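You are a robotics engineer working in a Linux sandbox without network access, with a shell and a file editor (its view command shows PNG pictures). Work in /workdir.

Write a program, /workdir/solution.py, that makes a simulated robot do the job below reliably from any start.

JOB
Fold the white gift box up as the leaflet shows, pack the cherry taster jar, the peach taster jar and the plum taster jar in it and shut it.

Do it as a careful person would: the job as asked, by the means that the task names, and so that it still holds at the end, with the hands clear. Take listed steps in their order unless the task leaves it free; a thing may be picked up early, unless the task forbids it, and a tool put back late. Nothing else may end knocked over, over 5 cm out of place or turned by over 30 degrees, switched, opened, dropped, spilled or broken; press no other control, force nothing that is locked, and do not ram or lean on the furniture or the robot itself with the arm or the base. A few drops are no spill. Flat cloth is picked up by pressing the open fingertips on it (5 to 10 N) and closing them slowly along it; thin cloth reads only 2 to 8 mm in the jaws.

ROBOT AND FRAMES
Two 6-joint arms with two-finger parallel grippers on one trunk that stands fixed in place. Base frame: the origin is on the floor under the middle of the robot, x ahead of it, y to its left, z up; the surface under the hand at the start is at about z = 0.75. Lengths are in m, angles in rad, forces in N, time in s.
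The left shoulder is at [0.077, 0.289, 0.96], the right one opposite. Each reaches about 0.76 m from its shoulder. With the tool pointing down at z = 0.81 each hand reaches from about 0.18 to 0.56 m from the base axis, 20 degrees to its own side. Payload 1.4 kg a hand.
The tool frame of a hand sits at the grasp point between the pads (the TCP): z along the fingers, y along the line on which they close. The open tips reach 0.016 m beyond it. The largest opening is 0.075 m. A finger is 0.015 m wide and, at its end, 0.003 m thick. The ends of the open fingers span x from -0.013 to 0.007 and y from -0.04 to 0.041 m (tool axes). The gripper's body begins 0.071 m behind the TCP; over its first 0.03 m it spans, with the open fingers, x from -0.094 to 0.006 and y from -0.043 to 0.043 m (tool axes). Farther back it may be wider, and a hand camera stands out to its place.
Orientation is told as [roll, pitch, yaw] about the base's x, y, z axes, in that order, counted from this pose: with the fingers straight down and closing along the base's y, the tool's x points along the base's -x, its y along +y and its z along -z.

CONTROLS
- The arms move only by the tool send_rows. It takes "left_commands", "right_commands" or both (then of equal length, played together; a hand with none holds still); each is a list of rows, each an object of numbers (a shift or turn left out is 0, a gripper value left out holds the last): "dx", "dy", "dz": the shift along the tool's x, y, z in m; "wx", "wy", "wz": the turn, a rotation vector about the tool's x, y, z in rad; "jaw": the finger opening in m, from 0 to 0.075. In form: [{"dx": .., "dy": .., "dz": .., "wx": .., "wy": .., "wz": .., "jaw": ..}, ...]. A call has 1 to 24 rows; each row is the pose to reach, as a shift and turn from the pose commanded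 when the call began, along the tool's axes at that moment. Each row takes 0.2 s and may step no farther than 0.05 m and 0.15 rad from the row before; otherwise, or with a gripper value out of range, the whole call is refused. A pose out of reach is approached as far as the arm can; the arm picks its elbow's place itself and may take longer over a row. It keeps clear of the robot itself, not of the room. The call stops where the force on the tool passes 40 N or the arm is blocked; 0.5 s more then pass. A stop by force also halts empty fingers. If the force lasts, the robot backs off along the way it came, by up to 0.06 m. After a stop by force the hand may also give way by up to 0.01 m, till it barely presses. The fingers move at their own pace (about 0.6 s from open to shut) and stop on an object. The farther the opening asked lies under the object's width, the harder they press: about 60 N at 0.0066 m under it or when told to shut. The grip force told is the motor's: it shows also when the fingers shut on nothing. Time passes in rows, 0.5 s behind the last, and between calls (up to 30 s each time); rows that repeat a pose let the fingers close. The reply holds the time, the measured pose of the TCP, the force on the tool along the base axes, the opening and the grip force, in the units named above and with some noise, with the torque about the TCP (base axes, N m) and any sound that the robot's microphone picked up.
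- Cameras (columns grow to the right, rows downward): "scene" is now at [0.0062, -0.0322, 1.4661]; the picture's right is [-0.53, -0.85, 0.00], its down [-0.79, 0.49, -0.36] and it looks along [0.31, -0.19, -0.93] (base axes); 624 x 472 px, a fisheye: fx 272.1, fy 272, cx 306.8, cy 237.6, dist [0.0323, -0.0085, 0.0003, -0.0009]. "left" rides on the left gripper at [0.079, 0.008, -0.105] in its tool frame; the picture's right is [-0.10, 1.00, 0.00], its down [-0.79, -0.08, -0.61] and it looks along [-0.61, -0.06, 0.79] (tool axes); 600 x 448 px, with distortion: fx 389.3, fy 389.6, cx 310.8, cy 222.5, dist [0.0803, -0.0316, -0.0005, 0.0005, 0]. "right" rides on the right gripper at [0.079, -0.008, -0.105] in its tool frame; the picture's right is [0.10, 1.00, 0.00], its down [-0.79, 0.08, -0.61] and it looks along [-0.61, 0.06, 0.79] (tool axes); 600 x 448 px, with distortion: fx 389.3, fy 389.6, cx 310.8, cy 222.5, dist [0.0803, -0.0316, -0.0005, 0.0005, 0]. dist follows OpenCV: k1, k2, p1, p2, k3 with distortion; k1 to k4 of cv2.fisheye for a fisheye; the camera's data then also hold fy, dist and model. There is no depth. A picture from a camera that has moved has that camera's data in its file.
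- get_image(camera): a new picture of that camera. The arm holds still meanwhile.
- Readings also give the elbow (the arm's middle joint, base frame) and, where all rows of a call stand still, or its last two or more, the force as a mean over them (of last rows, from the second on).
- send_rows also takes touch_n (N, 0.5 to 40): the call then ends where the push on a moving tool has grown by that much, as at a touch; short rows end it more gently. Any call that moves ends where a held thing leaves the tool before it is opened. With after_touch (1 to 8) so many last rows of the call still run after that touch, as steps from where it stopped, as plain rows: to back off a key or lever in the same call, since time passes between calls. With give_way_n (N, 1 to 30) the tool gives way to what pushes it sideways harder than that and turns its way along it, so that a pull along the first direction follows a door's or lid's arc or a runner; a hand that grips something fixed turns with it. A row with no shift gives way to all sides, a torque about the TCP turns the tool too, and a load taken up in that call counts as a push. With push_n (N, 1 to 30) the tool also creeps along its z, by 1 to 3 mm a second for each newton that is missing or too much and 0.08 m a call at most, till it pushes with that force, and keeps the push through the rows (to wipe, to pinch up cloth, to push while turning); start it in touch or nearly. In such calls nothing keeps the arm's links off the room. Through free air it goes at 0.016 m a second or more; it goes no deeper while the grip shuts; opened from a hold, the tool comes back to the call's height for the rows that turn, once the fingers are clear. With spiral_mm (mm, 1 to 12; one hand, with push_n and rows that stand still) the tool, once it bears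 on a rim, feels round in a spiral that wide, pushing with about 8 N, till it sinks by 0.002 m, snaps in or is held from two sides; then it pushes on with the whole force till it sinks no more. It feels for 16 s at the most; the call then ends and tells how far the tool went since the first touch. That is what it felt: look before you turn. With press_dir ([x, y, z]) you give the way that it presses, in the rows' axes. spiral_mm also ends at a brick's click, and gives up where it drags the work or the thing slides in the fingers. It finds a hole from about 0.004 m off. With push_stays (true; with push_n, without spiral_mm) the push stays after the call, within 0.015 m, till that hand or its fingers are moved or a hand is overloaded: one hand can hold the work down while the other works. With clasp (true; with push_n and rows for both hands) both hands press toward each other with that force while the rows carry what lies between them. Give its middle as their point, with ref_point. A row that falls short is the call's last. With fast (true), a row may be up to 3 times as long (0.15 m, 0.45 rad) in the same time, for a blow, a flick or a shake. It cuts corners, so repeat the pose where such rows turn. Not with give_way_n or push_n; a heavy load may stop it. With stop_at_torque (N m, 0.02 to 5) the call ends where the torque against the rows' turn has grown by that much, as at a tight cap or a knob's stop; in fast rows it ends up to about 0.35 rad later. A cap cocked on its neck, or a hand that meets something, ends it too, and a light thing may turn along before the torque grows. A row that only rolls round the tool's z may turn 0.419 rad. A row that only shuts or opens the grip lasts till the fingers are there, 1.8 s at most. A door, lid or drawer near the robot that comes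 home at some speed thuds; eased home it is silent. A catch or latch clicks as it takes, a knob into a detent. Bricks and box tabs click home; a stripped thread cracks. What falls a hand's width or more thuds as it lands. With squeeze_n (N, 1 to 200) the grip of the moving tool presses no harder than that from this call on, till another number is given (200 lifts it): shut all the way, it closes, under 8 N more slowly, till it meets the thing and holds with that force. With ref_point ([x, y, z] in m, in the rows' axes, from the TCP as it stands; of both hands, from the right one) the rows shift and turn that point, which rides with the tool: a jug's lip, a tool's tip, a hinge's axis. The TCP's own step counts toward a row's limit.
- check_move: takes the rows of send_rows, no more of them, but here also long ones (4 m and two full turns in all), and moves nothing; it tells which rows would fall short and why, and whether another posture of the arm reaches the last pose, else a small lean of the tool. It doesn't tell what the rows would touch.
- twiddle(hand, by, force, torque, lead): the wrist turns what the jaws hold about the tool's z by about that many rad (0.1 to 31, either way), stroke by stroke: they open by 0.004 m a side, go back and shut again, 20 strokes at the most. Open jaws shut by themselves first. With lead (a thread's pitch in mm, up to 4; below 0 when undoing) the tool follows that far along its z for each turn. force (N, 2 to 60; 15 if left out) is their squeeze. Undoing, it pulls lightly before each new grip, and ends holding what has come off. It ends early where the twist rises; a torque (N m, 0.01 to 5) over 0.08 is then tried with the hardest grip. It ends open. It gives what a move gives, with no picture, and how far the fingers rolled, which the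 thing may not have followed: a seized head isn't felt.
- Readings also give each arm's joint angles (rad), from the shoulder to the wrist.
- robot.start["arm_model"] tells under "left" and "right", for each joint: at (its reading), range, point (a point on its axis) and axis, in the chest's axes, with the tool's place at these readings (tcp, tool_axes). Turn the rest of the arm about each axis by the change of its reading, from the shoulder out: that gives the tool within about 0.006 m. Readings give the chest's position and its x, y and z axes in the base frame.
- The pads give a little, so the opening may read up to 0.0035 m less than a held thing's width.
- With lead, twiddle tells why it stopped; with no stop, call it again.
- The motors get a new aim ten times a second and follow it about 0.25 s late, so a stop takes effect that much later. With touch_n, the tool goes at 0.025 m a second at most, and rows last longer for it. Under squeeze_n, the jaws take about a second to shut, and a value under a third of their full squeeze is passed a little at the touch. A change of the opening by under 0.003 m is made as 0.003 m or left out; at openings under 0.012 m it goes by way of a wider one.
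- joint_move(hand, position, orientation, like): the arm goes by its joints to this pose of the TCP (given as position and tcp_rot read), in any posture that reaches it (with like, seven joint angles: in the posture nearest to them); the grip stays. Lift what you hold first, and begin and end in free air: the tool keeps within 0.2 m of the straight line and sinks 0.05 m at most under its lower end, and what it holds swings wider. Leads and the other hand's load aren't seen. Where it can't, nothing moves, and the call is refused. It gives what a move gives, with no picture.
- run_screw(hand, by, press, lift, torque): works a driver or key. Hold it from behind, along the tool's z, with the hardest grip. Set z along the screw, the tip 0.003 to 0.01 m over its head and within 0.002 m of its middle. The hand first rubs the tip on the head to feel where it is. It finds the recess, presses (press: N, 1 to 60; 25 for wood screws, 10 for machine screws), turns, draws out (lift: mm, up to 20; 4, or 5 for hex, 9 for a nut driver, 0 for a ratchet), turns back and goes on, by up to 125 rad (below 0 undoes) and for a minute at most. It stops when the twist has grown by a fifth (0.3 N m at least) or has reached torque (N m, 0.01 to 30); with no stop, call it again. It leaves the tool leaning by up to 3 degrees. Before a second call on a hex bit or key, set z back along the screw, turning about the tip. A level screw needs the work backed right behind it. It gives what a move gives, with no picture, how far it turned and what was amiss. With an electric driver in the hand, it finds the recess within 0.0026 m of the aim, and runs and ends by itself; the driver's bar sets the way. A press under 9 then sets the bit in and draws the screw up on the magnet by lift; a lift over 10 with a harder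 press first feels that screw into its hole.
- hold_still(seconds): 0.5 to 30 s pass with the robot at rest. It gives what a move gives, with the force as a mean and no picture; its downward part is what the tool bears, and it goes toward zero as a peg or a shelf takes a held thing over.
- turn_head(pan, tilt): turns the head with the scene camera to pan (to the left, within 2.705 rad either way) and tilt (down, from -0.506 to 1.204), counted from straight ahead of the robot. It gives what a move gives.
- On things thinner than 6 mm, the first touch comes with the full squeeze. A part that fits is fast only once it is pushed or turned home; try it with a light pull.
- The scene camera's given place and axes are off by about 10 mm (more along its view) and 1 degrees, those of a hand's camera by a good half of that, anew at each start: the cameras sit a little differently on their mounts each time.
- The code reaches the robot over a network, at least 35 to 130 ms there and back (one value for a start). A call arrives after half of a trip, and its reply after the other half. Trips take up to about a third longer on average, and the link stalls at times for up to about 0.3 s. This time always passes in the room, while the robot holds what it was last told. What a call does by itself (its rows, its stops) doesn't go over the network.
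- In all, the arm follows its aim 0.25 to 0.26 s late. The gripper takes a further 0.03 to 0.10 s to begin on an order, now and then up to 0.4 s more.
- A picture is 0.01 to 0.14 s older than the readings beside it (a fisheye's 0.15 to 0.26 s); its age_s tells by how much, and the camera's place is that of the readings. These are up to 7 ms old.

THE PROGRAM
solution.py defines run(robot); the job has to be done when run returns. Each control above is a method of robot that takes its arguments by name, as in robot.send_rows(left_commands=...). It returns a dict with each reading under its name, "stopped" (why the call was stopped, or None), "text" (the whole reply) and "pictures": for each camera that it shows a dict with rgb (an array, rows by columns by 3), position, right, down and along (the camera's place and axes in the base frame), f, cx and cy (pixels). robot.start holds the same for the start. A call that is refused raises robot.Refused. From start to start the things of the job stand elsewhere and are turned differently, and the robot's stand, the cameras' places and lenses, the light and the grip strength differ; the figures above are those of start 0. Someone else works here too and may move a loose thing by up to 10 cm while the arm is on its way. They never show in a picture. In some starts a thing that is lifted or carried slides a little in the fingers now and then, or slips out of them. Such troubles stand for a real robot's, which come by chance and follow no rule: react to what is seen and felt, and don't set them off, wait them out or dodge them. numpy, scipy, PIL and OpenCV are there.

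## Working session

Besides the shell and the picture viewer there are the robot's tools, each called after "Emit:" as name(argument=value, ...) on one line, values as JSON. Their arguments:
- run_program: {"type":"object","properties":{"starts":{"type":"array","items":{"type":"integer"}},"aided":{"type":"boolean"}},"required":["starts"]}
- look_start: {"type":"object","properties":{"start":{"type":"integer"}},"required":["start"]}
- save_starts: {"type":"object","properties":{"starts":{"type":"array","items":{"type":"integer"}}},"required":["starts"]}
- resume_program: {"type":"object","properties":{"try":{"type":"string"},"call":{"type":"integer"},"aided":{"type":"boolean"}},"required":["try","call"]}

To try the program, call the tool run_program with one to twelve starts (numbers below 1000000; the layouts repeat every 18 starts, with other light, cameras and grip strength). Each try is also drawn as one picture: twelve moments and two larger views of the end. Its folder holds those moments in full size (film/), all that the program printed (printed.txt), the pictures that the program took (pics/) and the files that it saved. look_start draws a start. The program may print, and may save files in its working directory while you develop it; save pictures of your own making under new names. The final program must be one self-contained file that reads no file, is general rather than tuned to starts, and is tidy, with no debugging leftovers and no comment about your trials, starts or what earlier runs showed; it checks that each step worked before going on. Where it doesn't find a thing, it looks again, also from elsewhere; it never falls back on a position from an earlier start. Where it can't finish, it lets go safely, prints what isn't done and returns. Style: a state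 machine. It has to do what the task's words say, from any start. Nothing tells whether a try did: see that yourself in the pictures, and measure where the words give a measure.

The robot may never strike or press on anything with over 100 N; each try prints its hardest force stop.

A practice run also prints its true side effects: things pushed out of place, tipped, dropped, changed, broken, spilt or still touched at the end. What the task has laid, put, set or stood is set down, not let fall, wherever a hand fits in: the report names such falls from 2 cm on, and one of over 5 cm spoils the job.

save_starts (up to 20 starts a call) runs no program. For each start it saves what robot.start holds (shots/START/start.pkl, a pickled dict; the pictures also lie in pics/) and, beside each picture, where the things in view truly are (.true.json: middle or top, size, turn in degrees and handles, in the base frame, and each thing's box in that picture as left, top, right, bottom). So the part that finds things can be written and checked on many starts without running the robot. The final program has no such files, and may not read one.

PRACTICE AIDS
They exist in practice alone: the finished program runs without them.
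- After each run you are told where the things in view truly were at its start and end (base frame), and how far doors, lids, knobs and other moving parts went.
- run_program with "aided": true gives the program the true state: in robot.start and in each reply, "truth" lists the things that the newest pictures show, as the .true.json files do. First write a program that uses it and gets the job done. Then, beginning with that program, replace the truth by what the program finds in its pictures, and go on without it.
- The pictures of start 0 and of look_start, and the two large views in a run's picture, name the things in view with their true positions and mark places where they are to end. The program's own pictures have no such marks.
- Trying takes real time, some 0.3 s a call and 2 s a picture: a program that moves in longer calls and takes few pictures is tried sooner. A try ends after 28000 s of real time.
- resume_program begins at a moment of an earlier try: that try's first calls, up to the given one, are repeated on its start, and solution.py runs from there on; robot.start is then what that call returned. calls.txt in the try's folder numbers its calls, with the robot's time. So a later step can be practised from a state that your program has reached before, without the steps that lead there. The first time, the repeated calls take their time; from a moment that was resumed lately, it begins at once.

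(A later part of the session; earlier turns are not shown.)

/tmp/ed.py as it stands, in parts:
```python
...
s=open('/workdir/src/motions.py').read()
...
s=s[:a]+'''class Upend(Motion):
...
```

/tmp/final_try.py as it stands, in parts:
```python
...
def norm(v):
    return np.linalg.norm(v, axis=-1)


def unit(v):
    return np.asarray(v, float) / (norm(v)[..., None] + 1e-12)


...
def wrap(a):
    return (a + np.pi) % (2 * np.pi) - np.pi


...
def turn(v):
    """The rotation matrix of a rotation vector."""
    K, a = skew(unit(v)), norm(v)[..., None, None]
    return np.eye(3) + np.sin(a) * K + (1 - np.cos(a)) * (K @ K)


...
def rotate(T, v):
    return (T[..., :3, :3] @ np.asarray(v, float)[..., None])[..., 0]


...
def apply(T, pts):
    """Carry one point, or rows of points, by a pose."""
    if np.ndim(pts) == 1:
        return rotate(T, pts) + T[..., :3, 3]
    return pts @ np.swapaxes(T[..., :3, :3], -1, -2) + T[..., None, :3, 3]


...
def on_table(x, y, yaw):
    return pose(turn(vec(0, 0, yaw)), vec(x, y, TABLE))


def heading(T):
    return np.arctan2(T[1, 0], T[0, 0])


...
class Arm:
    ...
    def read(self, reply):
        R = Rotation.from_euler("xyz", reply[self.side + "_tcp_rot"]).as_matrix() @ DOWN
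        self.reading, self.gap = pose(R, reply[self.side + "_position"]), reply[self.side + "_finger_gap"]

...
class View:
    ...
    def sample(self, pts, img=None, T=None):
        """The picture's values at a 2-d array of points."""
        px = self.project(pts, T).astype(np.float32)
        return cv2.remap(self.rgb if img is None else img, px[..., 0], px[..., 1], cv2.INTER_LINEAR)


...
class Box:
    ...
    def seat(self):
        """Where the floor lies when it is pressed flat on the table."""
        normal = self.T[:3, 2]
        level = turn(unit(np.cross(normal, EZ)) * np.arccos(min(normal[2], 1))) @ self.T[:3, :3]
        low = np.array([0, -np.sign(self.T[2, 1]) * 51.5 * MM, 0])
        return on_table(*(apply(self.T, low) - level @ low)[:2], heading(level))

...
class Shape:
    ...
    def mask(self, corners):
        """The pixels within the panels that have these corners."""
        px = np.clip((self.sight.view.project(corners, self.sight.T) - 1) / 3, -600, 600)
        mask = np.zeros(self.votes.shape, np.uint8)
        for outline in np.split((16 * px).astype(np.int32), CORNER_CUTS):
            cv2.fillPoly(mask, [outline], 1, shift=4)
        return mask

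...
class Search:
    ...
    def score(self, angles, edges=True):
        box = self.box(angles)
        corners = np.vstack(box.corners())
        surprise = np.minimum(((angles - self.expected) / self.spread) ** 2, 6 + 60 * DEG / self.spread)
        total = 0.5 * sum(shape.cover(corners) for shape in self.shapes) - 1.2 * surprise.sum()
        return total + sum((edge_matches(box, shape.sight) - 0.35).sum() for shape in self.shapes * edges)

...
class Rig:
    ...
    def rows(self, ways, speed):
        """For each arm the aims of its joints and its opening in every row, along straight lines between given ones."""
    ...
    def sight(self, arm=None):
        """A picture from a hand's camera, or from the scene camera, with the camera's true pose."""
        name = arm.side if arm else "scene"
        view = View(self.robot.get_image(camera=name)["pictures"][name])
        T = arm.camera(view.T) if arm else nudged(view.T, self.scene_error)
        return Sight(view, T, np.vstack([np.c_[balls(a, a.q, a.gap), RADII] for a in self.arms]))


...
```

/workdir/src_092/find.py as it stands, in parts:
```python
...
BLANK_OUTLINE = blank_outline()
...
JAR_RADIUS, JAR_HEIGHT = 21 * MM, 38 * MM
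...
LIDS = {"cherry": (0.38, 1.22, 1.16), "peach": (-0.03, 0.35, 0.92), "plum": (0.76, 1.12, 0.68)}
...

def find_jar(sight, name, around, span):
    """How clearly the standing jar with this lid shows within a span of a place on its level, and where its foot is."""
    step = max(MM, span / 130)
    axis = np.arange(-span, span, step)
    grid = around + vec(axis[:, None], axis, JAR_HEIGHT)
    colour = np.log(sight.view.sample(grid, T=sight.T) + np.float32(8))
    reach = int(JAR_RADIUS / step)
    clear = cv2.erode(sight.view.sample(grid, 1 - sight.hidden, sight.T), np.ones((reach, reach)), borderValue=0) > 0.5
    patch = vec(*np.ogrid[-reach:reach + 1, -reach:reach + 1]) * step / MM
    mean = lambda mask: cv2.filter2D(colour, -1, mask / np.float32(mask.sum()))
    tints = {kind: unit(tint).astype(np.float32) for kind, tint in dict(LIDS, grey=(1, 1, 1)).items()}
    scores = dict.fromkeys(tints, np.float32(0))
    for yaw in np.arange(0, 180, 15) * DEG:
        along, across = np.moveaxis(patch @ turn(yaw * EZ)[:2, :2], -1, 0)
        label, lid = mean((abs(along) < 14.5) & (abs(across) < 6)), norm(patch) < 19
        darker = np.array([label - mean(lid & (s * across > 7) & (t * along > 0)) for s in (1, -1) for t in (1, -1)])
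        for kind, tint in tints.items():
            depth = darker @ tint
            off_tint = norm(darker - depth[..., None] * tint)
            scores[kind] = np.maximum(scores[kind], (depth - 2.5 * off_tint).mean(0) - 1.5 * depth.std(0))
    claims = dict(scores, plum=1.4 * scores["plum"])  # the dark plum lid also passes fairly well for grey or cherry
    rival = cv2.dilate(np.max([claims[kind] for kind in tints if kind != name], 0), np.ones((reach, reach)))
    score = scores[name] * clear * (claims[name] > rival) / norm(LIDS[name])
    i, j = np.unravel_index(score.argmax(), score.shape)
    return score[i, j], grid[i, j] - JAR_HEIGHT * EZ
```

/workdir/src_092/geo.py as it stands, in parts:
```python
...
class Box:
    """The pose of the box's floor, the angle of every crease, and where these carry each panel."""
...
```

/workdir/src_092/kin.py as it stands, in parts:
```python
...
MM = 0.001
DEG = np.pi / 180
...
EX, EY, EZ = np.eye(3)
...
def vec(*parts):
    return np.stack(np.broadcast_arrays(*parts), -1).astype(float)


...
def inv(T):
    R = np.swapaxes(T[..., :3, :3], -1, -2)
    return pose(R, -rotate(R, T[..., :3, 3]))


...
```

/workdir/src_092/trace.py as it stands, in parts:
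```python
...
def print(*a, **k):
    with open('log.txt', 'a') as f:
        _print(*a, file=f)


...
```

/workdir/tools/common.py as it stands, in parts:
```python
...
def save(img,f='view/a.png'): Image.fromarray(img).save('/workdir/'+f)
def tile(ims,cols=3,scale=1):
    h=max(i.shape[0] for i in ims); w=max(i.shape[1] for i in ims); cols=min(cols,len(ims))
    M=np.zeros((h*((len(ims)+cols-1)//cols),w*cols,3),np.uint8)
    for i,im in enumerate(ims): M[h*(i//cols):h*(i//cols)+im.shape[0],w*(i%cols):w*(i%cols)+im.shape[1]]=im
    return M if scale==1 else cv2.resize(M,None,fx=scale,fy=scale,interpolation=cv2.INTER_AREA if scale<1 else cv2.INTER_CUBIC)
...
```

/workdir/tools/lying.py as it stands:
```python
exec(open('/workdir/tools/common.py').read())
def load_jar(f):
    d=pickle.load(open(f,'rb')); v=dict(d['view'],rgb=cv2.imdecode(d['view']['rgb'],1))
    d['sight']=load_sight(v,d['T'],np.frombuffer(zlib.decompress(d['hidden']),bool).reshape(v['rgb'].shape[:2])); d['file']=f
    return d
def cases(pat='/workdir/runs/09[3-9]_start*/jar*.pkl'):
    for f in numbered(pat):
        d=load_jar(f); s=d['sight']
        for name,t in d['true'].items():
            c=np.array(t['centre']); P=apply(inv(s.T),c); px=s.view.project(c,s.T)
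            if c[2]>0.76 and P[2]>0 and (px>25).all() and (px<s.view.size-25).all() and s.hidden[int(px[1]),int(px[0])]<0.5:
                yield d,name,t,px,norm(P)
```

```bash
cd /workdir; cat >> tools/lying.py <<'E'
KNOWN={('148','cherry'):-58,('148','plum'):-27,('150','cherry'):140,('157','plum'):-4}
def true_heading(d,name,t):
    h=t.get('heading')
    if h is None: return None
    return min([(t['yaw']+90)*DEG,(t['yaw']-90)*DEG],key=lambda a:abs(wrap(a-h)))
E
cat > /tmp/v.py <<'E'
exec(open('/workdir/tools/lying.py').read())
ims=[]; seen=Counter(); rows={k:[] for k in LIDS}
for d,name,t,px,dist in cases('/workdir/runs/094*/jar*.pkl'):
    if t['tilt']>10 and d['tag']!='scene':
        h=true_heading(d,name,t); s=d['sight']; ax=np.arange(-40,40,0.5)*MM
        g=np.array(t['centre'])+vec(ax,-ax[:,None],0)@turn(h*EZ).T
        im=s.view.sample(g,T=s.T); ray=unit(np.array(t['centre'])-s.T[:3,3])@turn(h*EZ)
        key=(d['file'].split('/')[3],name); seen[key]+=1
        if seen[key]<=2 or d['tag']=='near':
            im=np.clip(im*(170/np.percentile(im,99)),0,255).astype(np.uint8)
            cv2.putText(im,'%s %s %d %d'%(d['file'].split('start')[1][:3],d['tag'][0],*(np.arcsin(ray[:2])/DEG)),(2,12),0,0.4,(255,255,0),1); cv2.circle(im,(80,80),1,(0,255,0),-1); rows[name].append(im)
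ims=sum([v[:20]+[np.zeros((160,160,3),np.uint8)]*(20-len(v[:20])) for v in rows.values()],[])
save(tile(ims,10))
E
python3 /tmp/v.py
```

```text
(no output)
```

View /workdir/view/a.png

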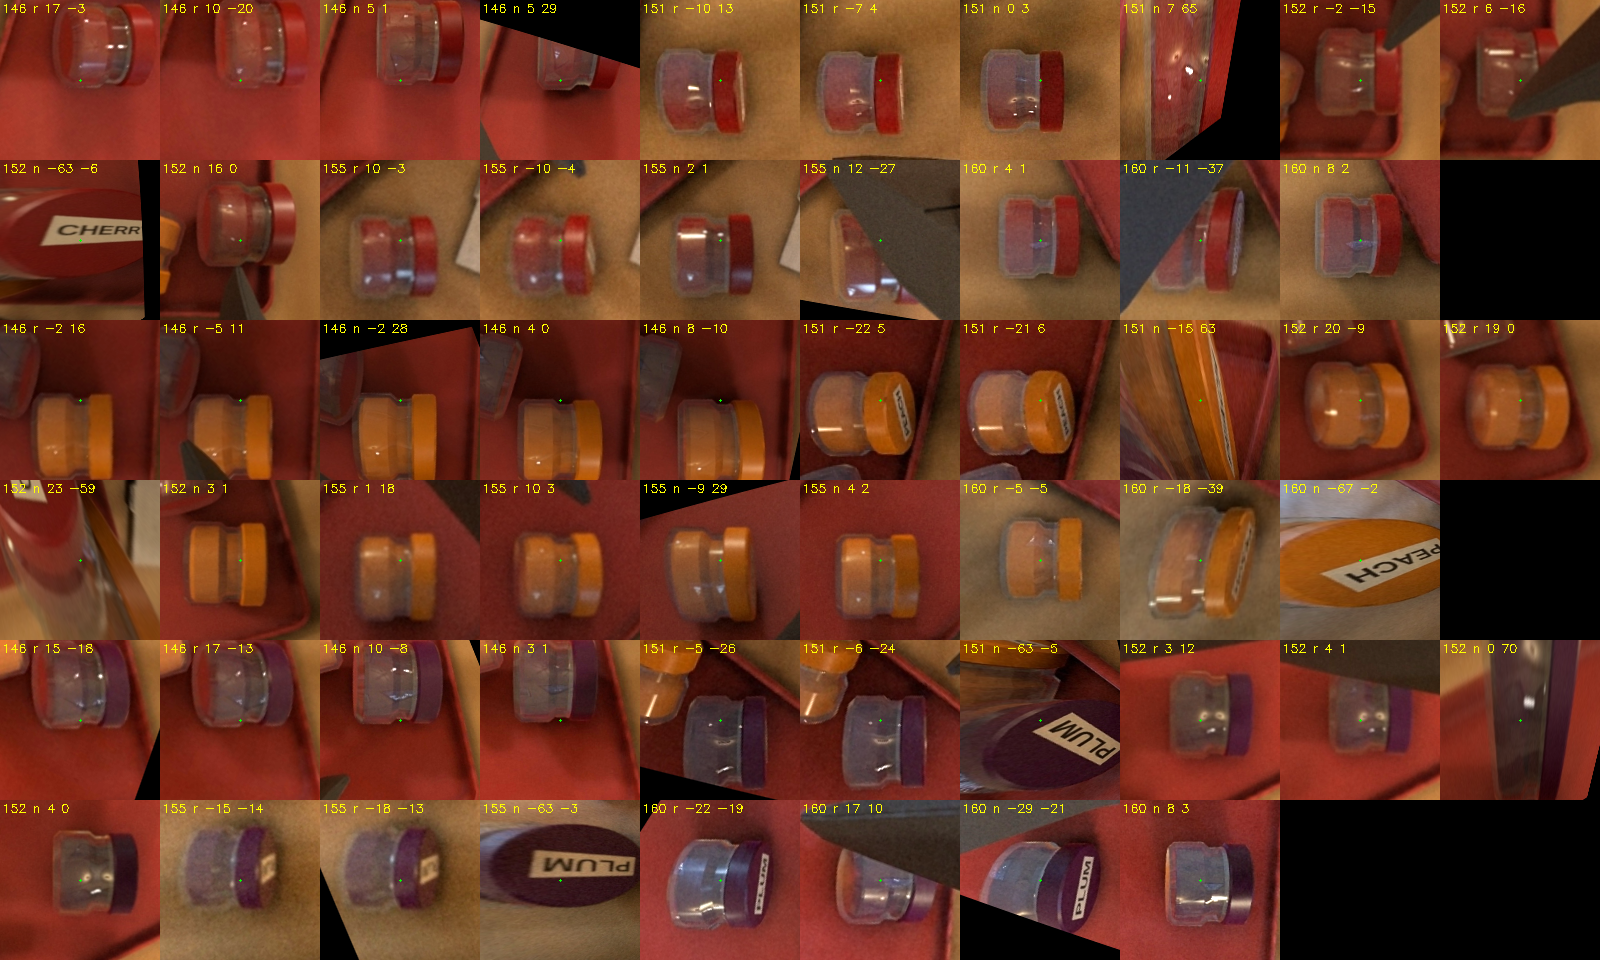

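```bash
cd /workdir; cat >> tools/lying.py <<'E'
def labelled(pat='/workdir/runs/09[3-9]_start*/jar*.pkl'):
    """(d, name, tilt, centre in the calibrated frame, heading or None, view angle)"""
    for d,name,t,px,dist in cases(pat):
        tb=d['true_box']; E=Box(*d['box']).seat()@inv(on_table(*tb['centre'][:2],tb['yaw']*DEG))
        c=apply(E,np.array(t['centre'])); h=true_heading(d,name,t)
        if h is None and t['tilt']==90: h=KNOWN[d['file'].split('start')[1][:3],name]*DEG; h=min([(t['yaw']+90)*DEG,(t['yaw']-90)*DEG],key=lambda a:abs(wrap(a-h)))
        yield d,name,t['tilt'],c,None if h is None else h+heading(E),np.arccos(-unit(c-d['sight'].T[:3,3])[2])/DEG
E
cat > /tmp/v.py <<'E'
exec(open('/workdir/tools/lying.py').read())
ims=[]; out={k:[] for k in LIDS}; seen=Counter()
for d,name,tilt,c,h,ang in labelled():
    if tilt==90 and d['tag']!='scene' and ang<30:
        s=d['sight']; ax=np.arange(-45,45,1.)*MM
        g=c+vec(ax,-ax[:,None],17*MM)@turn(h*EZ).T
        im=s.view.sample(g,T=s.T); col=np.log(im+np.float32(8)); al,ac=np.broadcast_arrays(ax/MM,-ax[:,None]/MM)
        if (s.view.sample(g,s.hidden,s.T)[20:70,20:70]>0.5).any() or im[20:70,20:70].max(-1).min()==0: continue
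        key=(d['file'].split('/')[3],name); seen[key]+=1
        if seen[key]>1: continue
        m=lambda a,b:np.median(col[(al>a)&(al<b)&(abs(ac)<14)],0)
        L,N,B=m(10,17),m(-1,6),m(-15,-4); S=np.median(col[(abs(ac)>30)&(abs(al)<12)],0)
        out[name].append('%s %s L%s N-L %s B-L %s B-S %s'%(key[0][-3:],'tray ' if c[2]>0.773 else 'table',(L-L.mean()).round(2),(N-L).round(2),(B-L).round(2),(B-S).round(2)))
        im=cv2.resize(np.clip(im*(170/np.percentile(im,99)),0,255).astype(np.uint8),None,fx=2,fy=2); cv2.rectangle(im,(90+16,90-42),(90+38,90+42),(0,255,0),1); ims.append(im)
for k,v in out.items(): print(k); print('\n'.join(v))
save(tile(ims,10))
E
python3 /tmp/v.py; grep -n "class Palette" -A24 src/look.py
```

```text
cherry
148 tray  L[ 0.83 -0.31 -0.52] N-L [-0.21  0.4   0.36] B-L [-0.06  0.48  0.45] B-S [-0.14 -0.06  0.19]
150 tray  L[ 0.77 -0.29 -0.47] N-L [-0.14  0.3   0.23] B-L [-0.01  0.41  0.37] B-S [-0.06  0.18  0.17]
146 tray  L[ 0.78 -0.32 -0.46] N-L [-0.29  0.3   0.19] B-L [-0.04  0.41  0.31] B-S [-0.01  0.26  0.24]
151 table L[ 0.85 -0.29 -0.56] N-L [-0.12  0.61  0.8 ] B-L [0.03 0.67 0.86] B-S [-0.23 -0.36  0.12]
152 tray  L[ 0.92 -0.32 -0.59] N-L [-0.27  0.44  0.44] B-L [-0.05  0.49  0.48] B-S [0.07 0.32 0.38]
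155 table L[ 0.58 -0.23 -0.35] N-L [-0.21  0.13  0.18] B-L [-0.02  0.25  0.26] B-S [ 0.   -0.15  0.31]
160 table L[ 0.76 -0.28 -0.48] N-L [-0.16  0.56  0.78] B-L [0.08 0.68 0.87] B-S [-0.06 -0.16  0.33]
peach
146 tray  L[ 0.91  0.27 -1.18] N-L [-0.27 -0.19  0.58] B-L [-0.05  0.02  0.69] B-S [0.52 0.96 0.54]
151 tray  L[ 0.87  0.24 -1.1 ] N-L [-0.3  -0.12  0.82] B-L [-0.07  0.06  0.96] B-S [0.5  0.99 0.91]
152 tray  L[ 0.85  0.19 -1.05] N-L [-0.35 -0.21  0.49] B-L [-0.09  0.01  0.56] B-S [0.46 0.5  0.27]
155 tray  L[ 0.75  0.14 -0.89] N-L [-0.31 -0.19  0.43] B-L [-0.08  0.02  0.53] B-S [0.27 0.7  0.4 ]
160 table L[ 0.8   0.24 -1.04] N-L [-0.36 -0.12  0.89] B-L [-0.05  0.09  0.92] B-S [0.3  0.21 0.17]
plum
148 table L[ 0.34 -0.29 -0.05] N-L [0.05 0.37 0.02] B-L [0.16 0.44 0.11] B-S [-0.53 -0.47  0.04]
157 table L[ 0.26 -0.23 -0.03] N-L [-0.02  0.16 -0.08] B-L [0.16 0.29 0.06] B-S [-0.46 -0.44  0.11]
146 tray  L[ 0.36 -0.27 -0.09] N-L [0.04 0.37 0.12] B-L [0.22 0.49 0.22] B-S [-0.21  0.39  0.54]
151 tray  L[ 0.31 -0.31  0.01] N-L [0.14 0.58 0.26] B-L [0.23 0.62 0.35] B-S [-0.32  0.43  0.78]
152 tray  L[ 0.39 -0.3  -0.09] N-L [0.56 0.94 0.55] B-L [0.56 0.95 0.6 ] B-S [-0.24  0.43  0.6 ]
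155 table L[ 0.29 -0.24 -0.05] N-L [0.19 0.53 0.26] B-L [0.27 0.55 0.34] B-S [-0.2  -0.16  0.24]
160 tray  L[ 0.22 -0.24  0.02] N-L [0.21 0.5  0.33] B-L [0.24 0.54 0.35] B-S [-0.15  0.5   0.69]
11:class Palette:
12-    """The hues that card and table have had in a camera's pictures."""
13-    SIZE = 60
14-
15-    def __init__(self):
16-        self.counts = np.zeros((2, self.SIZE, self.SIZE), np.float32)
17-
18-    def hues(self, rgb):
19-        red, green, blue = np.moveaxis(np.log(rgb + 6), -1, 0)
20-        warmth, purple = (red - blue + 0.6) / 0.04, (0.6 * red + 0.4 * blue - green + 0.25) / 0.01
21-        return tuple(np.clip([warmth, purple], 0, self.SIZE - 1).astype(int))
22-
23-    def learn(self, hues, card, table):
24-        for counts, mask in zip(self.counts, (card, table)):
25-            np.add.at(counts, (hues[0][mask], hues[1][mask]), 1)
26-
27-    def votes(self, hues):
28-        blurred = lambda counts, sigma: cv2.GaussianBlur(counts, (0, 0), 0.8, sigmaY=sigma) / (counts.sum() + 1)
29-        card, table = (blurred(self.counts[0], 1.5) + blurred(self.counts[0], 9)) / 2, blurred(self.counts[1], 1.5)
30-        return ((card - table) / (card + table + 1e-4))[hues]
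31-
32-
33-class Shape:
34-    """Where a picture speaks for the card in front of the bare table and where against it, at a third of its size."""
35-
```

View /workdir/view/a.png

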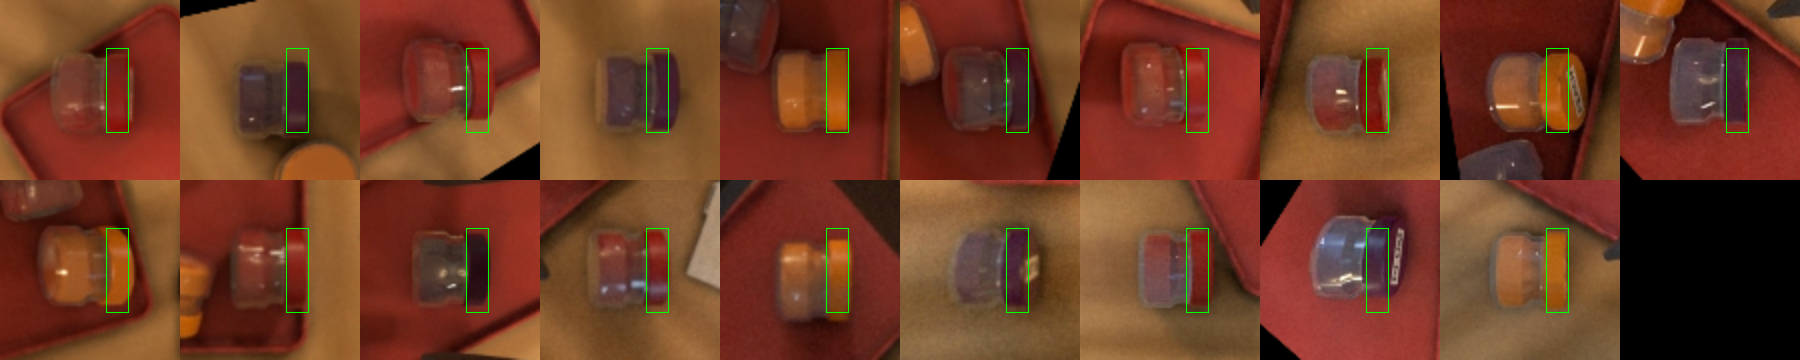

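```bash
cd /workdir; cp src/find.py old/find_092.py; cat > /tmp/ed.py <<'E'
s=open('/workdir/src/find.py').read()
a=s.index('def find_jar')
s=s[:a]+'''class JarPlan:
    """A picture laid out on the level of the jars' tops, within a span of a place on the level of their feet."""

    def __init__(self, sight, around, span):
        self.step = max(MM, span / 130)
        axis = np.arange(-span, span, self.step)
        self.feet = around + vec(axis[:, None], axis, 0)
        tops = self.feet + JAR_HEIGHT * EZ
        self.colour = np.log(sight.view.sample(tops, T=sight.T) + np.float32(8))
        self.kernel = np.ones([int(JAR_RADIUS / self.step)] * 2)
        self.clear = cv2.erode(sight.view.sample(tops, 1 - sight.hidden, sight.T), self.kernel, borderValue=0) > 0.5

    def patch(self, radius, yaw):
        """The millimetres along and across a heading for each pixel round a middle."""
        reach = int(radius / self.step)
        return np.moveaxis(vec(*np.ogrid[-reach:reach + 1, -reach:reach + 1]) * self.step / MM @ turn(yaw * EZ)[:2, :2], -1, 0)

    def mean(self, mask):
        return cv2.filter2D(self.colour, -1, mask / np.float32(mask.sum()))

    def best(self, score):
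        i, j = np.unravel_index((score * self.clear).argmax(), score.shape)
        return (score * self.clear)[i, j], self.feet[i, j]


def tinted(darker, tint, strictness):
    """How deeply and evenly some patches are darker than others by a tint."""
    depth = darker @ unit(tint).astype(np.float32)
    off_tint = norm(darker - depth[..., None] * unit(tint).astype(np.float32))
    return (depth - strictness * off_tint).mean(0) - 0.6 * strictness * depth.std(0)


def find_jar(sight, name, around, span):
    """How clearly the standing jar with this lid shows near a place, and where its foot is."""
    plan, tints = JarPlan(sight, around, span), dict(LIDS, grey=(1, 1, 1))
    scores = dict.fromkeys(tints, np.float32(0))
    for yaw in np.arange(0, 180, 15) * DEG:
        along, across = plan.patch(JAR_RADIUS, yaw)
        label, lid = plan.mean((abs(along) < 14.5) & (abs(across) < 6)), np.hypot(along, across) < 19
        darker = np.array([label - plan.mean(lid & (s * across > 7) & (t * along > 0)) for s in (1, -1) for t in (1, -1)])
        scores = {kind: np.maximum(scores[kind], tinted(darker, tint, 2.5)) for kind, tint in tints.items()}
    claims = dict(scores, plum=1.4 * scores["plum"])  # the dark plum lid also passes fairly well for grey or cherry
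    rival = cv2.dilate(np.max([claims[kind] for kind in tints if kind != name], 0), plan.kernel)
    return plan.best(scores[name] * (claims[name] > rival) / norm(LIDS[name]))


def standing_out(plan):
    """How much something of a jar's size differs in hue from all that is round it."""
    middle, steps = plan.mean(np.hypot(*plan.patch(JAR_RADIUS, 0)) < 15), []
    for yaw in np.arange(0, 360, 30) * DEG:
        along, across = plan.patch(2 * JAR_RADIUS, yaw)
        step = middle - plan.mean(np.hypot(along - 35, across) < 6.5)
        steps.append(norm(step - 0.8 * step.mean(-1, keepdims=True)))
    return np.min(steps, 0)


def find_lump(sight, around, span, allowed):
    """How clearly something of a jar's size shows near a place, and where."""
    plan = JarPlan(sight, around, span)
    return plan.best(standing_out(plan) * allowed(plan.feet))


def find_lying_jar(sight, name, around):
    """How clearly a jar lies close to a place with its lid beside its paler glass, its foot, and where its lid points."""
    plan, found = JarPlan(sight, around, 0.055), []
    lump, near = standing_out(plan), norm(plan.feet - around) < 12 * MM
    for yaw in np.arange(0, 360, 6) * DEG:
        along, across = plan.patch(1.3 * JAR_RADIUS, yaw)
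        step = lambda strip: plan.mean(strip & (abs(along + 1) < 8)) - plan.mean(strip & (abs(along - 13) < 4))
        darker = np.array([step(abs(across - middle) < 5) for middle in (-13, -4.5, 4.5, 13)])
        found.append((*plan.best((tinted(darker, LIDS[name], 0.6) + 0.5 * lump) * near), yaw))
    return max(found, key=lambda each: each[0])
'''
open('/workdir/src/find.py','w').write(s)
E
python3 /tmp/ed.py; cat > tools/lyeval.py <<'E'
exec(open('/workdir/tools/lying.py').read())
from multiprocessing import Pool
rng=np.random.default_rng(0)
L=[x for x in labelled() if x[2]>10 and x[0]['tag']!='near' and (x[5]<32 or x[0]['tag']=='scene')]
def one(i):
    d,name,tilt,c,h,ang=L[i]; s=d['sight']; foot=c-[0,0,0.021]
    E=Box(*d['box']).seat()@inv(on_table(*d['true_box']['centre'][:2],d['true_box']['yaw']*DEG))
    others=[apply(E,np.array(t['centre'])) for k,t in d['true'].items() if k!=name]
    box=Box(*d['box']); rim=apply(box.T,np.c_[BLANK_OUTLINE[0],np.zeros(len(BLANK_OUTLINE[0]))])[::6,:2]
    def allowed(p):
        ok=np.min([norm((p-o)[...,:2]) for o in others],0)>0.035
        if 'table' in d: ok&=rotate(inv(d['table']),p-d['table'][:3,3])[...,:2].min(-1)>0.015; ok&=apply(inv(d['leaflet']),p)[...,0]<-0.11
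        else: ok&=(p[...,0]>0.25)&(p[...,0]<0.6)&(p[...,1]>-0.46)
        return ok&(p[...,1]<0.0)
    scene=d['tag']=='scene'
    sc,p=find_lump(s,vec(0.43,-0.03,foot[2]) if scene else foot+[0.01,-0.01,0],0.42 if scene else 0.14,allowed)
    if norm(p-foot)>0.025:
        own=find_lump(s,foot,0.07,lambda p:norm(p-foot)<0.02)[0]
        return (d['file'][14:],scene,name,tilt,'MISS lump %.2f at %s own %.2f at %s'%(sc,p[:2].round(2),own,foot[:2].round(2)))
    second=find_lump(s,vec(0.43,-0.03,foot[2]) if scene else foot,0.42 if scene else 0.14,lambda q:allowed(q)&(norm(q-foot)>0.04))[0]
    if scene or h is None: return (d['file'][14:],scene,name,tilt,sc,second,norm(p-foot)*1000,0,0,0,0)
    s2,p2,yaw=find_lying_jar(s,name,p); e=(p2-foot)@turn(h*EZ)*1000
    return (d['file'][14:],scene,name,tilt,sc,second,norm(p-foot)*1000,s2,e[0],e[1],wrap(yaw-h)/DEG)
cv2.setNumThreads(1)
R=Pool(2).map(one,range(len(L)))
for r in R:
    if isinstance(r[4],str) or abs(r[10])>15 or abs(r[8])>6 or abs(r[9])>6: print(*[('%.2f'%v if isinstance(v,(float,np.floating)) else v) for v in r])
for scene in (0,1):
    for name in LIDS:
        A=np.array([r[4:] for r in R if r[1]==scene and r[2]==name and not isinstance(r[4],str)],float)
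        print('scene' if scene else 'close',name,len(A),'lump min %.2f med %.2f | 2nd max %.2f med %.2f | err med %.0f max %.0f | lying min %.2f med %.2f along %.1f+-%.1f across +-%.1f yaw +-%.1f'%(A[:,0].min(),np.median(A[:,0]),A[:,1].max(),np.median(A[:,1]),np.median(A[:,2]),A[:,2].max(),A[:,3].min(),np.median(A[:,3]),A[:,4].mean(),A[:,4].std(),A[:,5].std(),A[:,6].std()))
E
time OMP_NUM_THREADS=1 python3 tools/lyeval.py
```

```text
093_start148/jar74.pkl True cherry 90 MISS lump 0.25 at [ 0.48 -0.17] own 0.23 at [ 0.45 -0.17]
093_start148/jar74.pkl True peach 180 MISS lump 0.22 at [ 0.49 -0.18] own 0.16 at [ 0.51 -0.45]
093_start148/jar85.pkl True cherry 90 MISS lump 0.23 at [ 0.48 -0.17] own 0.22 at [ 0.45 -0.17]
093_start148/jar85.pkl True peach 180 MISS lump 0.22 at [ 0.49 -0.17] own 0.16 at [ 0.51 -0.45]
093_start148/jar87.pkl False cherry 90 0.23 0.22 10.34 0.69 -3.62 7.99 15.93
093_start148/jar89.pkl False plum 90 0.48 0.20 5.00 0.45 -3.32 3.32 -45.07
093_start148/jar93.pkl False cherry 90 0.23 0.22 5.70 0.89 7.43 15.04 -20.07
093_start148/jar95.pkl False peach 180 MISS lump 0.29 at [ 0.41 -0.38] own 0.26 at [ 0.51 -0.45]
093_start148/jar95.pkl False plum 90 0.46 0.31 5.82 0.68 0.39 -12.83 -3.07
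093_start150/jar80.pkl False cherry 90 MISS lump 0.22 at [ 0.3  -0.23] own 0.22 at [ 0.35 -0.24]
093_start150/jar82.pkl False cherry 90 MISS lump 0.23 at [ 0.47 -0.25] own 0.19 at [ 0.35 -0.24]
093_start150/jar84.pkl False cherry 90 0.23 0.22 5.82 0.78 -2.40 -9.06 -68.46
093_start150/jar86.pkl False cherry 90 MISS lump 0.26 at [ 0.48 -0.36] own 0.22 at [ 0.35 -0.24]
093_start150/jar90.pkl False cherry 90 MISS lump 0.24 at [ 0.44 -0.33] own 0.21 at [ 0.35 -0.24]
093_start157/jar92.pkl False plum 90 0.23 0.22 24.15 0.76 17.60 -29.40 -115.78
093_start157/jar98.pkl False plum 90 0.31 0.24 4.95 0.42 -13.55 8.02 22.22
094_start146/jar63.pkl True cherry 90 MISS lump 0.24 at [ 0.46 -0.26] own 0.23 at [ 0.36 -0.27]
094_start146/jar77.pkl True cherry 90 MISS lump 0.24 at [ 0.38 -0.4 ] own 0.23 at [ 0.36 -0.27]
094_start146/jar92.pkl True cherry 90 MISS lump 0.23 at [ 0.54 -0.23] own 0.22 at [ 0.36 -0.27]
094_start146/jar92.pkl True peach 90 MISS lump 0.23 at [ 0.54 -0.23] own 0.24 at [ 0.46 -0.24]
094_start146/jar94.pkl False cherry 90 MISS lump 0.25 at [ 0.48 -0.28] own 0.23 at [ 0.36 -0.27]
094_start146/jar96.pkl False peach 90 0.45 0.23 1.58 0.65 2.59 2.37 23.70
094_start146/jar96.pkl False plum 90 0.45 0.23 4.31 0.61 8.08 -3.74 15.70
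094_start146/jar98.pkl False peach 90 0.44 0.27 1.96 0.62 1.66 5.16 23.70
094_start146/jar98.pkl False plum 90 0.48 0.27 8.51 0.55 3.52 -5.72 -50.30
094_start146/jar100.pkl False cherry 90 MISS lump 0.24 at [ 0.37 -0.31] own 0.23 at [ 0.36 -0.27]
094_start146/jar102.pkl False peach 90 0.45 0.24 1.58 0.68 1.36 -0.36 17.70
094_start146/jar104.pkl False peach 90 0.42 0.24 7.64 0.71 1.48 8.70 23.70
094_start146/jar104.pkl False plum 90 0.32 0.24 13.75 0.71 7.52 -7.08 -50.30
094_start151/jar98.pkl False cherry 90 MISS lump 0.38 at [ 0.51 -0.3 ] own 0.34 at [ 0.52 -0.36]
094_start151/jar100.pkl False peach 90 0.46 0.26 16.54 0.55 6.19 -2.90 -82.01
094_start151/jar100.pkl False plum 90 0.63 0.27 7.85 1.81 -4.75 -2.44 -105.01
094_start151/jar102.pkl False peach 90 0.40 0.25 5.98 0.89 -1.47 6.53 19.99
094_start151/jar102.pkl False plum 90 0.65 0.25 3.48 1.01 -0.17 14.67 80.99
094_start151/jar106.pkl False peach 90 0.40 0.26 15.08 0.50 9.02 6.13 61.99
094_start151/jar106.pkl False plum 90 0.63 0.26 6.78 1.50 -4.41 -10.13 -99.01
094_start151/jar108.pkl False plum 90 0.64 0.25 5.74 1.18 1.75 9.07 92.99
094_start152/jar66.pkl True cherry 90 MISS lump 0.21 at [ 0.54 -0.19] own 0.22 at [ 0.47 -0.11]
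094_start152/jar83.pkl True cherry 90 MISS lump 0.25 at [ 0.54 -0.19] own 0.21 at [ 0.44 -0.1 ]
094_start152/jar97.pkl True cherry 90 MISS lump 0.24 at [ 0.58 -0.23] own 0.21 at [ 0.44 -0.1 ]
094_start152/jar99.pkl False cherry 90 MISS lump 0.28 at [ 0.48 -0.18] own 0.26 at [ 0.44 -0.1 ]
094_start152/jar99.pkl False peach 90 0.29 0.22 10.34 0.68 1.56 9.41 70.23
094_start152/jar101.pkl False cherry 90 MISS lump 0.23 at [ 0.37 -0.09] own 0.22 at [ 0.44 -0.1 ]
094_start152/jar101.pkl False peach 90 0.28 0.23 12.69 0.53 6.60 3.05 16.23
094_start152/jar103.pkl False cherry 90 MISS lump 0.27 at [ 0.54 -0.08] own 0.24 at [ 0.44 -0.1 ]
094_start152/jar103.pkl False plum 90 0.44 0.27 8.34 0.56 -1.90 -8.09 -14.77
094_start152/jar105.pkl False cherry 90 0.25 0.24 6.53 0.92 -10.68 0.98 174.23
094_start152/jar105.pkl False peach 90 0.38 0.23 10.23 0.62 0.18 9.05 70.23
094_start152/jar107.pkl False cherry 90 MISS lump 0.23 at [ 0.43 -0.06] own 0.23 at [ 0.44 -0.1 ]
094_start152/jar107.pkl False peach 90 0.46 0.22 13.36 0.66 6.36 0.60 -1.77
094_start152/jar107.pkl False plum 90 0.30 0.23 5.74 0.47 -6.09 -2.29 -2.77
094_start155/jar102.pkl False peach 90 0.34 0.20 4.68 0.78 -1.14 -15.32 -69.07
094_start155/jar104.pkl False peach 90 0.39 0.21 7.46 0.56 2.16 -6.61 -81.07
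094_start155/jar108.pkl False cherry 90 0.28 0.20 8.70 0.35 0.09 -7.07 -10.07
094_start155/jar110.pkl False peach 90 0.44 0.22 13.43 0.50 -1.74 9.94 14.93
094_start155/jar112.pkl False peach 90 0.44 0.30 7.10 0.65 2.35 2.16 -21.07
094_start155/jar112.pkl False plum 90 0.33 0.26 7.33 0.62 0.78 9.80 -13.07
094_start160/jar93.pkl False cherry 90 0.32 0.22 3.48 0.85 4.50 -0.76 -15.85
094_start160/jar93.pkl False plum 90 0.70 0.19 10.84 1.04 2.58 12.73 1.15
094_start160/jar95.pkl False plum 90 0.28 0.27 18.46 0.53 6.22 -17.45 -4.85
094_start160/jar97.pkl False cherry 90 0.29 0.17 5.34 1.10 2.13 9.88 26.15
094_start160/jar99.pkl False cherry 90 0.31 0.32 2.82 0.93 5.97 5.15 20.15
094_start160/jar101.pkl False peach 90 0.29 0.19 18.71 0.48 26.23 3.85 -179.85
094_start160/jar101.pkl False plum 90 0.25 0.18 12.18 0.65 3.22 -4.40 73.15
094_start160/jar103.pkl False cherry 90 0.25 0.17 5.46 1.10 0.19 11.94 14.15
close cherry 13 lump min 0.23 med 0.29 | 2nd max 0.32 med 0.22 | err med 5 max 10 | lying min 0.35 med 0.92 along -0.8+-4.8 across +-6.8 yaw +-52.4
close peach 21 lump min 0.23 med 0.39 | 2nd max 0.30 med 0.23 | err med 8 max 19 | lying min 0.00 med 0.62 along 3.0+-6.0 across +-5.8 yaw +-56.6
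close plum 29 lump min 0.23 med 0.46 | 2nd max 0.35 med 0.24 | err med 7 max 24 | lying min 0.42 med 0.62 along 1.2+-5.6 across +-8.8 yaw +-46.0
scene cherry 12 lump min 0.23 med 0.25 | 2nd max 0.26 med 0.23 | err med 9 max 24 | lying min 0.00 med 0.00 along 0.0+-0.0 across +-0.0 yaw +-0.0
scene peach 9 lump min 0.24 med 0.26 | 2nd max 0.28 med 0.24 | err med 15 max 21 | lying min 0.00 med 0.00 along 0.0+-0.0 across +-0.0 yaw +-0.0
scene plum 7 lump min 0.29 med 0.45 | 2nd max 0.26 med 0.23 | err med 9 max 15 | lying min 0.00 med 0.00 along 0.0+-0.0 across +-0.0 yaw +-0.0
real	1m46.998s
user	3m22.259s
sys	0m1.652s
```

```bash
cd /workdir; cat > /tmp/ed.py <<'E'
s=open('/workdir/src/find.py').read()
a=s.index('def standing_out')
s=s[:a]+'''def find_lump(sight, around, span, allowed):
    """How clearly something of a jar's size differs in hue from all that is round it, and where near a place that is."""
    plan, steps = JarPlan(sight, around, span), []
    for yaw in np.arange(0, 360, 20) * DEG:
        along, across = plan.patch(2 * JAR_RADIUS, yaw)
        step = plan.mean(np.hypot(along - 3, across) < 10) - plan.mean(np.hypot(along - 32, across) < 10)
        steps.append(norm(step - 0.7 * step.mean(-1, keepdims=True)))
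    return plan.best(np.sort(steps, 0)[:4].mean(0) * allowed(plan.feet))


def find_lying_jar(sight, name, around):
    """How well the outline of a lying jar fits close to a place, its foot, and the heading from its paler glass to its lid."""
    colour = np.log(cv2.GaussianBlur(sight.view.rgb, (0, 0), 0.8) + np.float32(8))
    feet, found = around + vec(*np.mgrid[-12:13, -12:13] * 1.5 * MM, 0).reshape(-1, 1, 3), []
    at = lambda pts: sight.view.sample(feet + JAR_RADIUS * EZ + pts, colour, sight.T)
    step = lambda pts, out: at(pts - 2 * MM * out) - at(pts + 2 * MM * out)
    sharp = lambda steps: np.tanh(steps / 0.15).mean(1)
    for yaw in np.arange(0, 360, 6) * DEG:
        axis = turn(yaw * EZ) @ EX
        side = unit(np.cross(sight.T[:3, 3] - around, axis))
        arc = 20 * MM * turn(np.linspace(-1.1, 1.1, 9)[:, None] * axis) @ np.cross(axis, side)
        flank = np.linspace(-16, 17, 9)[:, None] * MM * axis
        paler = step(arc + 8 * MM * axis, axis)
        score = sum(sharp(norm(step(arc + 19 * MM * s * axis, axis))) + sharp(norm(step(flank + 20 * MM * s * side, side))) for s in (1, -1))
        score = (score + 2 * sharp((paler - paler.mean(-1, keepdims=True)) @ unit(LIDS[name] - np.mean(LIDS[name])))) / 6
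        found.append((score.max(), feet[score.argmax(), 0], yaw))
    return max(found, key=lambda each: each[0])
'''
open('/workdir/src/find.py','w').write(s)
E
python3 /tmp/ed.py; time OMP_NUM_THREADS=1 python3 tools/lyeval.py
```

```text
093_start148/jar61.pkl True cherry 90 MISS lump 0.26 at [ 0.38 -0.37] own 0.24 at [ 0.45 -0.17]
093_start148/jar74.pkl True cherry 90 MISS lump 0.30 at [ 0.48 -0.41] own 0.23 at [ 0.45 -0.17]
093_start148/jar74.pkl True peach 180 MISS lump 0.30 at [ 0.48 -0.42] own 0.16 at [ 0.51 -0.45]
093_start148/jar85.pkl True cherry 90 MISS lump 0.30 at [ 0.48 -0.41] own 0.22 at [ 0.45 -0.17]
093_start148/jar85.pkl True peach 180 MISS lump 0.31 at [ 0.48 -0.42] own 0.21 at [ 0.51 -0.45]
093_start150/jar82.pkl False cherry 90 MISS lump 0.20 at [ 0.45 -0.24] own 0.19 at [ 0.35 -0.24]
093_start150/jar86.pkl False cherry 90 MISS lump 0.23 at [ 0.26 -0.2 ] own 0.20 at [ 0.35 -0.24]
093_start150/jar90.pkl False cherry 90 MISS lump 0.27 at [ 0.46 -0.33] own 0.24 at [ 0.35 -0.24]
093_start157/jar92.pkl False plum 90 MISS lump 0.34 at [ 0.44 -0.46] own 0.28 at [ 0.41 -0.41]
094_start146/jar63.pkl True cherry 90 MISS lump 0.29 at [ 0.54 -0.22] own 0.25 at [ 0.36 -0.27]
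094_start146/jar77.pkl True cherry 90 MISS lump 0.28 at [ 0.35 -0.4 ] own 0.25 at [ 0.36 -0.27]
094_start146/jar92.pkl True cherry 90 MISS lump 0.27 at [ 0.55 -0.41] own 0.25 at [ 0.36 -0.27]
094_start146/jar92.pkl True peach 90 MISS lump 0.27 at [ 0.55 -0.41] own 0.26 at [ 0.46 -0.24]
094_start146/jar100.pkl False cherry 90 MISS lump 0.33 at [ 0.37 -0.31] own 0.30 at [ 0.36 -0.27]
094_start151/jar98.pkl False cherry 90 MISS lump 0.40 at [ 0.5  -0.29] own 0.39 at [ 0.52 -0.36]
094_start152/jar66.pkl True cherry 90 MISS lump 0.32 at [ 0.61 -0.19] own 0.24 at [ 0.47 -0.11]
094_start152/jar83.pkl True cherry 90 MISS lump 0.32 at [ 0.61 -0.19] own 0.20 at [ 0.44 -0.1 ]
094_start152/jar83.pkl True peach 90 MISS lump 0.32 at [ 0.61 -0.19] own 0.30 at [ 0.47 -0.06]
094_start152/jar97.pkl True cherry 90 MISS lump 0.24 at [ 0.45 -0.02] own 0.20 at [ 0.44 -0.1 ]
094_start152/jar99.pkl False cherry 90 MISS lump 0.38 at [ 0.48 -0.2 ] own 0.26 at [ 0.44 -0.1 ]
094_start152/jar101.pkl False cherry 90 MISS lump 0.31 at [ 0.43 -0.07] own 0.25 at [ 0.44 -0.1 ]
094_start152/jar103.pkl False cherry 90 0.39 0.22 24.64 0.87 -1.52 -12.67 0.23
094_start152/jar107.pkl False cherry 90 MISS lump 0.25 at [ 0.47 -0.02] own 0.24 at [ 0.44 -0.1 ]
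094_start155/jar73.pkl True cherry 90 MISS lump 0.31 at [ 0.41 -0.4 ] own 0.25 at [ 0.51 -0.03]
094_start155/jar87.pkl True cherry 90 MISS lump 0.28 at [ 0.42 -0.4 ] own 0.27 at [ 0.51 -0.03]
094_start155/jar100.pkl True cherry 90 MISS lump 0.30 at [ 0.41 -0.4 ] own 0.26 at [ 0.51 -0.03]
094_start160/jar65.pkl True cherry 90 MISS lump 0.30 at [ 0.44 -0.36] own 0.24 at [ 0.51 -0.2 ]
094_start160/jar78.pkl True cherry 90 MISS lump 0.27 at [ 0.46 -0.36] own 0.23 at [ 0.51 -0.2 ]
094_start160/jar91.pkl True cherry 90 MISS lump 0.29 at [ 0.43 -0.36] own 0.22 at [ 0.51 -0.2 ]
094_start160/jar95.pkl False plum 90 0.39 0.28 14.79 0.75 4.42 -2.80 -94.85
094_start160/jar101.pkl False plum 90 0.28 0.19 11.49 0.79 -0.39 -3.05 -88.85
094_start160/jar103.pkl False cherry 90 MISS lump 0.34 at [ 0.49 -0.19] own 0.32 at [ 0.51 -0.2 ]
close cherry 15 lump min 0.20 med 0.35 | 2nd max 0.42 med 0.21 | err med 9 max 25 | lying min 0.87 med 0.96 along -0.1+-2.1 across +-3.8 yaw +-3.7
close peach 22 lump min 0.30 med 0.44 | 2nd max 0.32 med 0.23 | err med 12 max 17 | lying min 0.00 med 0.99 along 0.2+-1.7 across +-1.8 yaw +-2.7
close plum 28 lump min 0.28 med 0.49 | 2nd max 0.54 med 0.24 | err med 7 max 15 | lying min 0.75 med 0.93 along 0.4+-2.2 across +-1.8 yaw +-23.6
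scene cherry 5 lump min 0.33 med 0.44 | 2nd max 0.31 med 0.23 | err med 7 max 7 | lying min 0.00 med 0.00 along 0.0+-0.0 across +-0.0 yaw +-0.0
scene peach 8 lump min 0.27 med 0.34 | 2nd max 0.30 med 0.29 | err med 15 max 20 | lying min 0.00 med 0.00 along 0.0+-0.0 across +-0.0 yaw +-0.0
scene plum 7 lump min 0.31 med 0.51 | 2nd max 0.30 med 0.25 | err med 12 max 14 | lying min 0.00 med 0.00 along 0.0+-0.0 across +-0.0 yaw +-0.0
real	1m29.788s
user	2m49.721s
sys	0m1.279s
```

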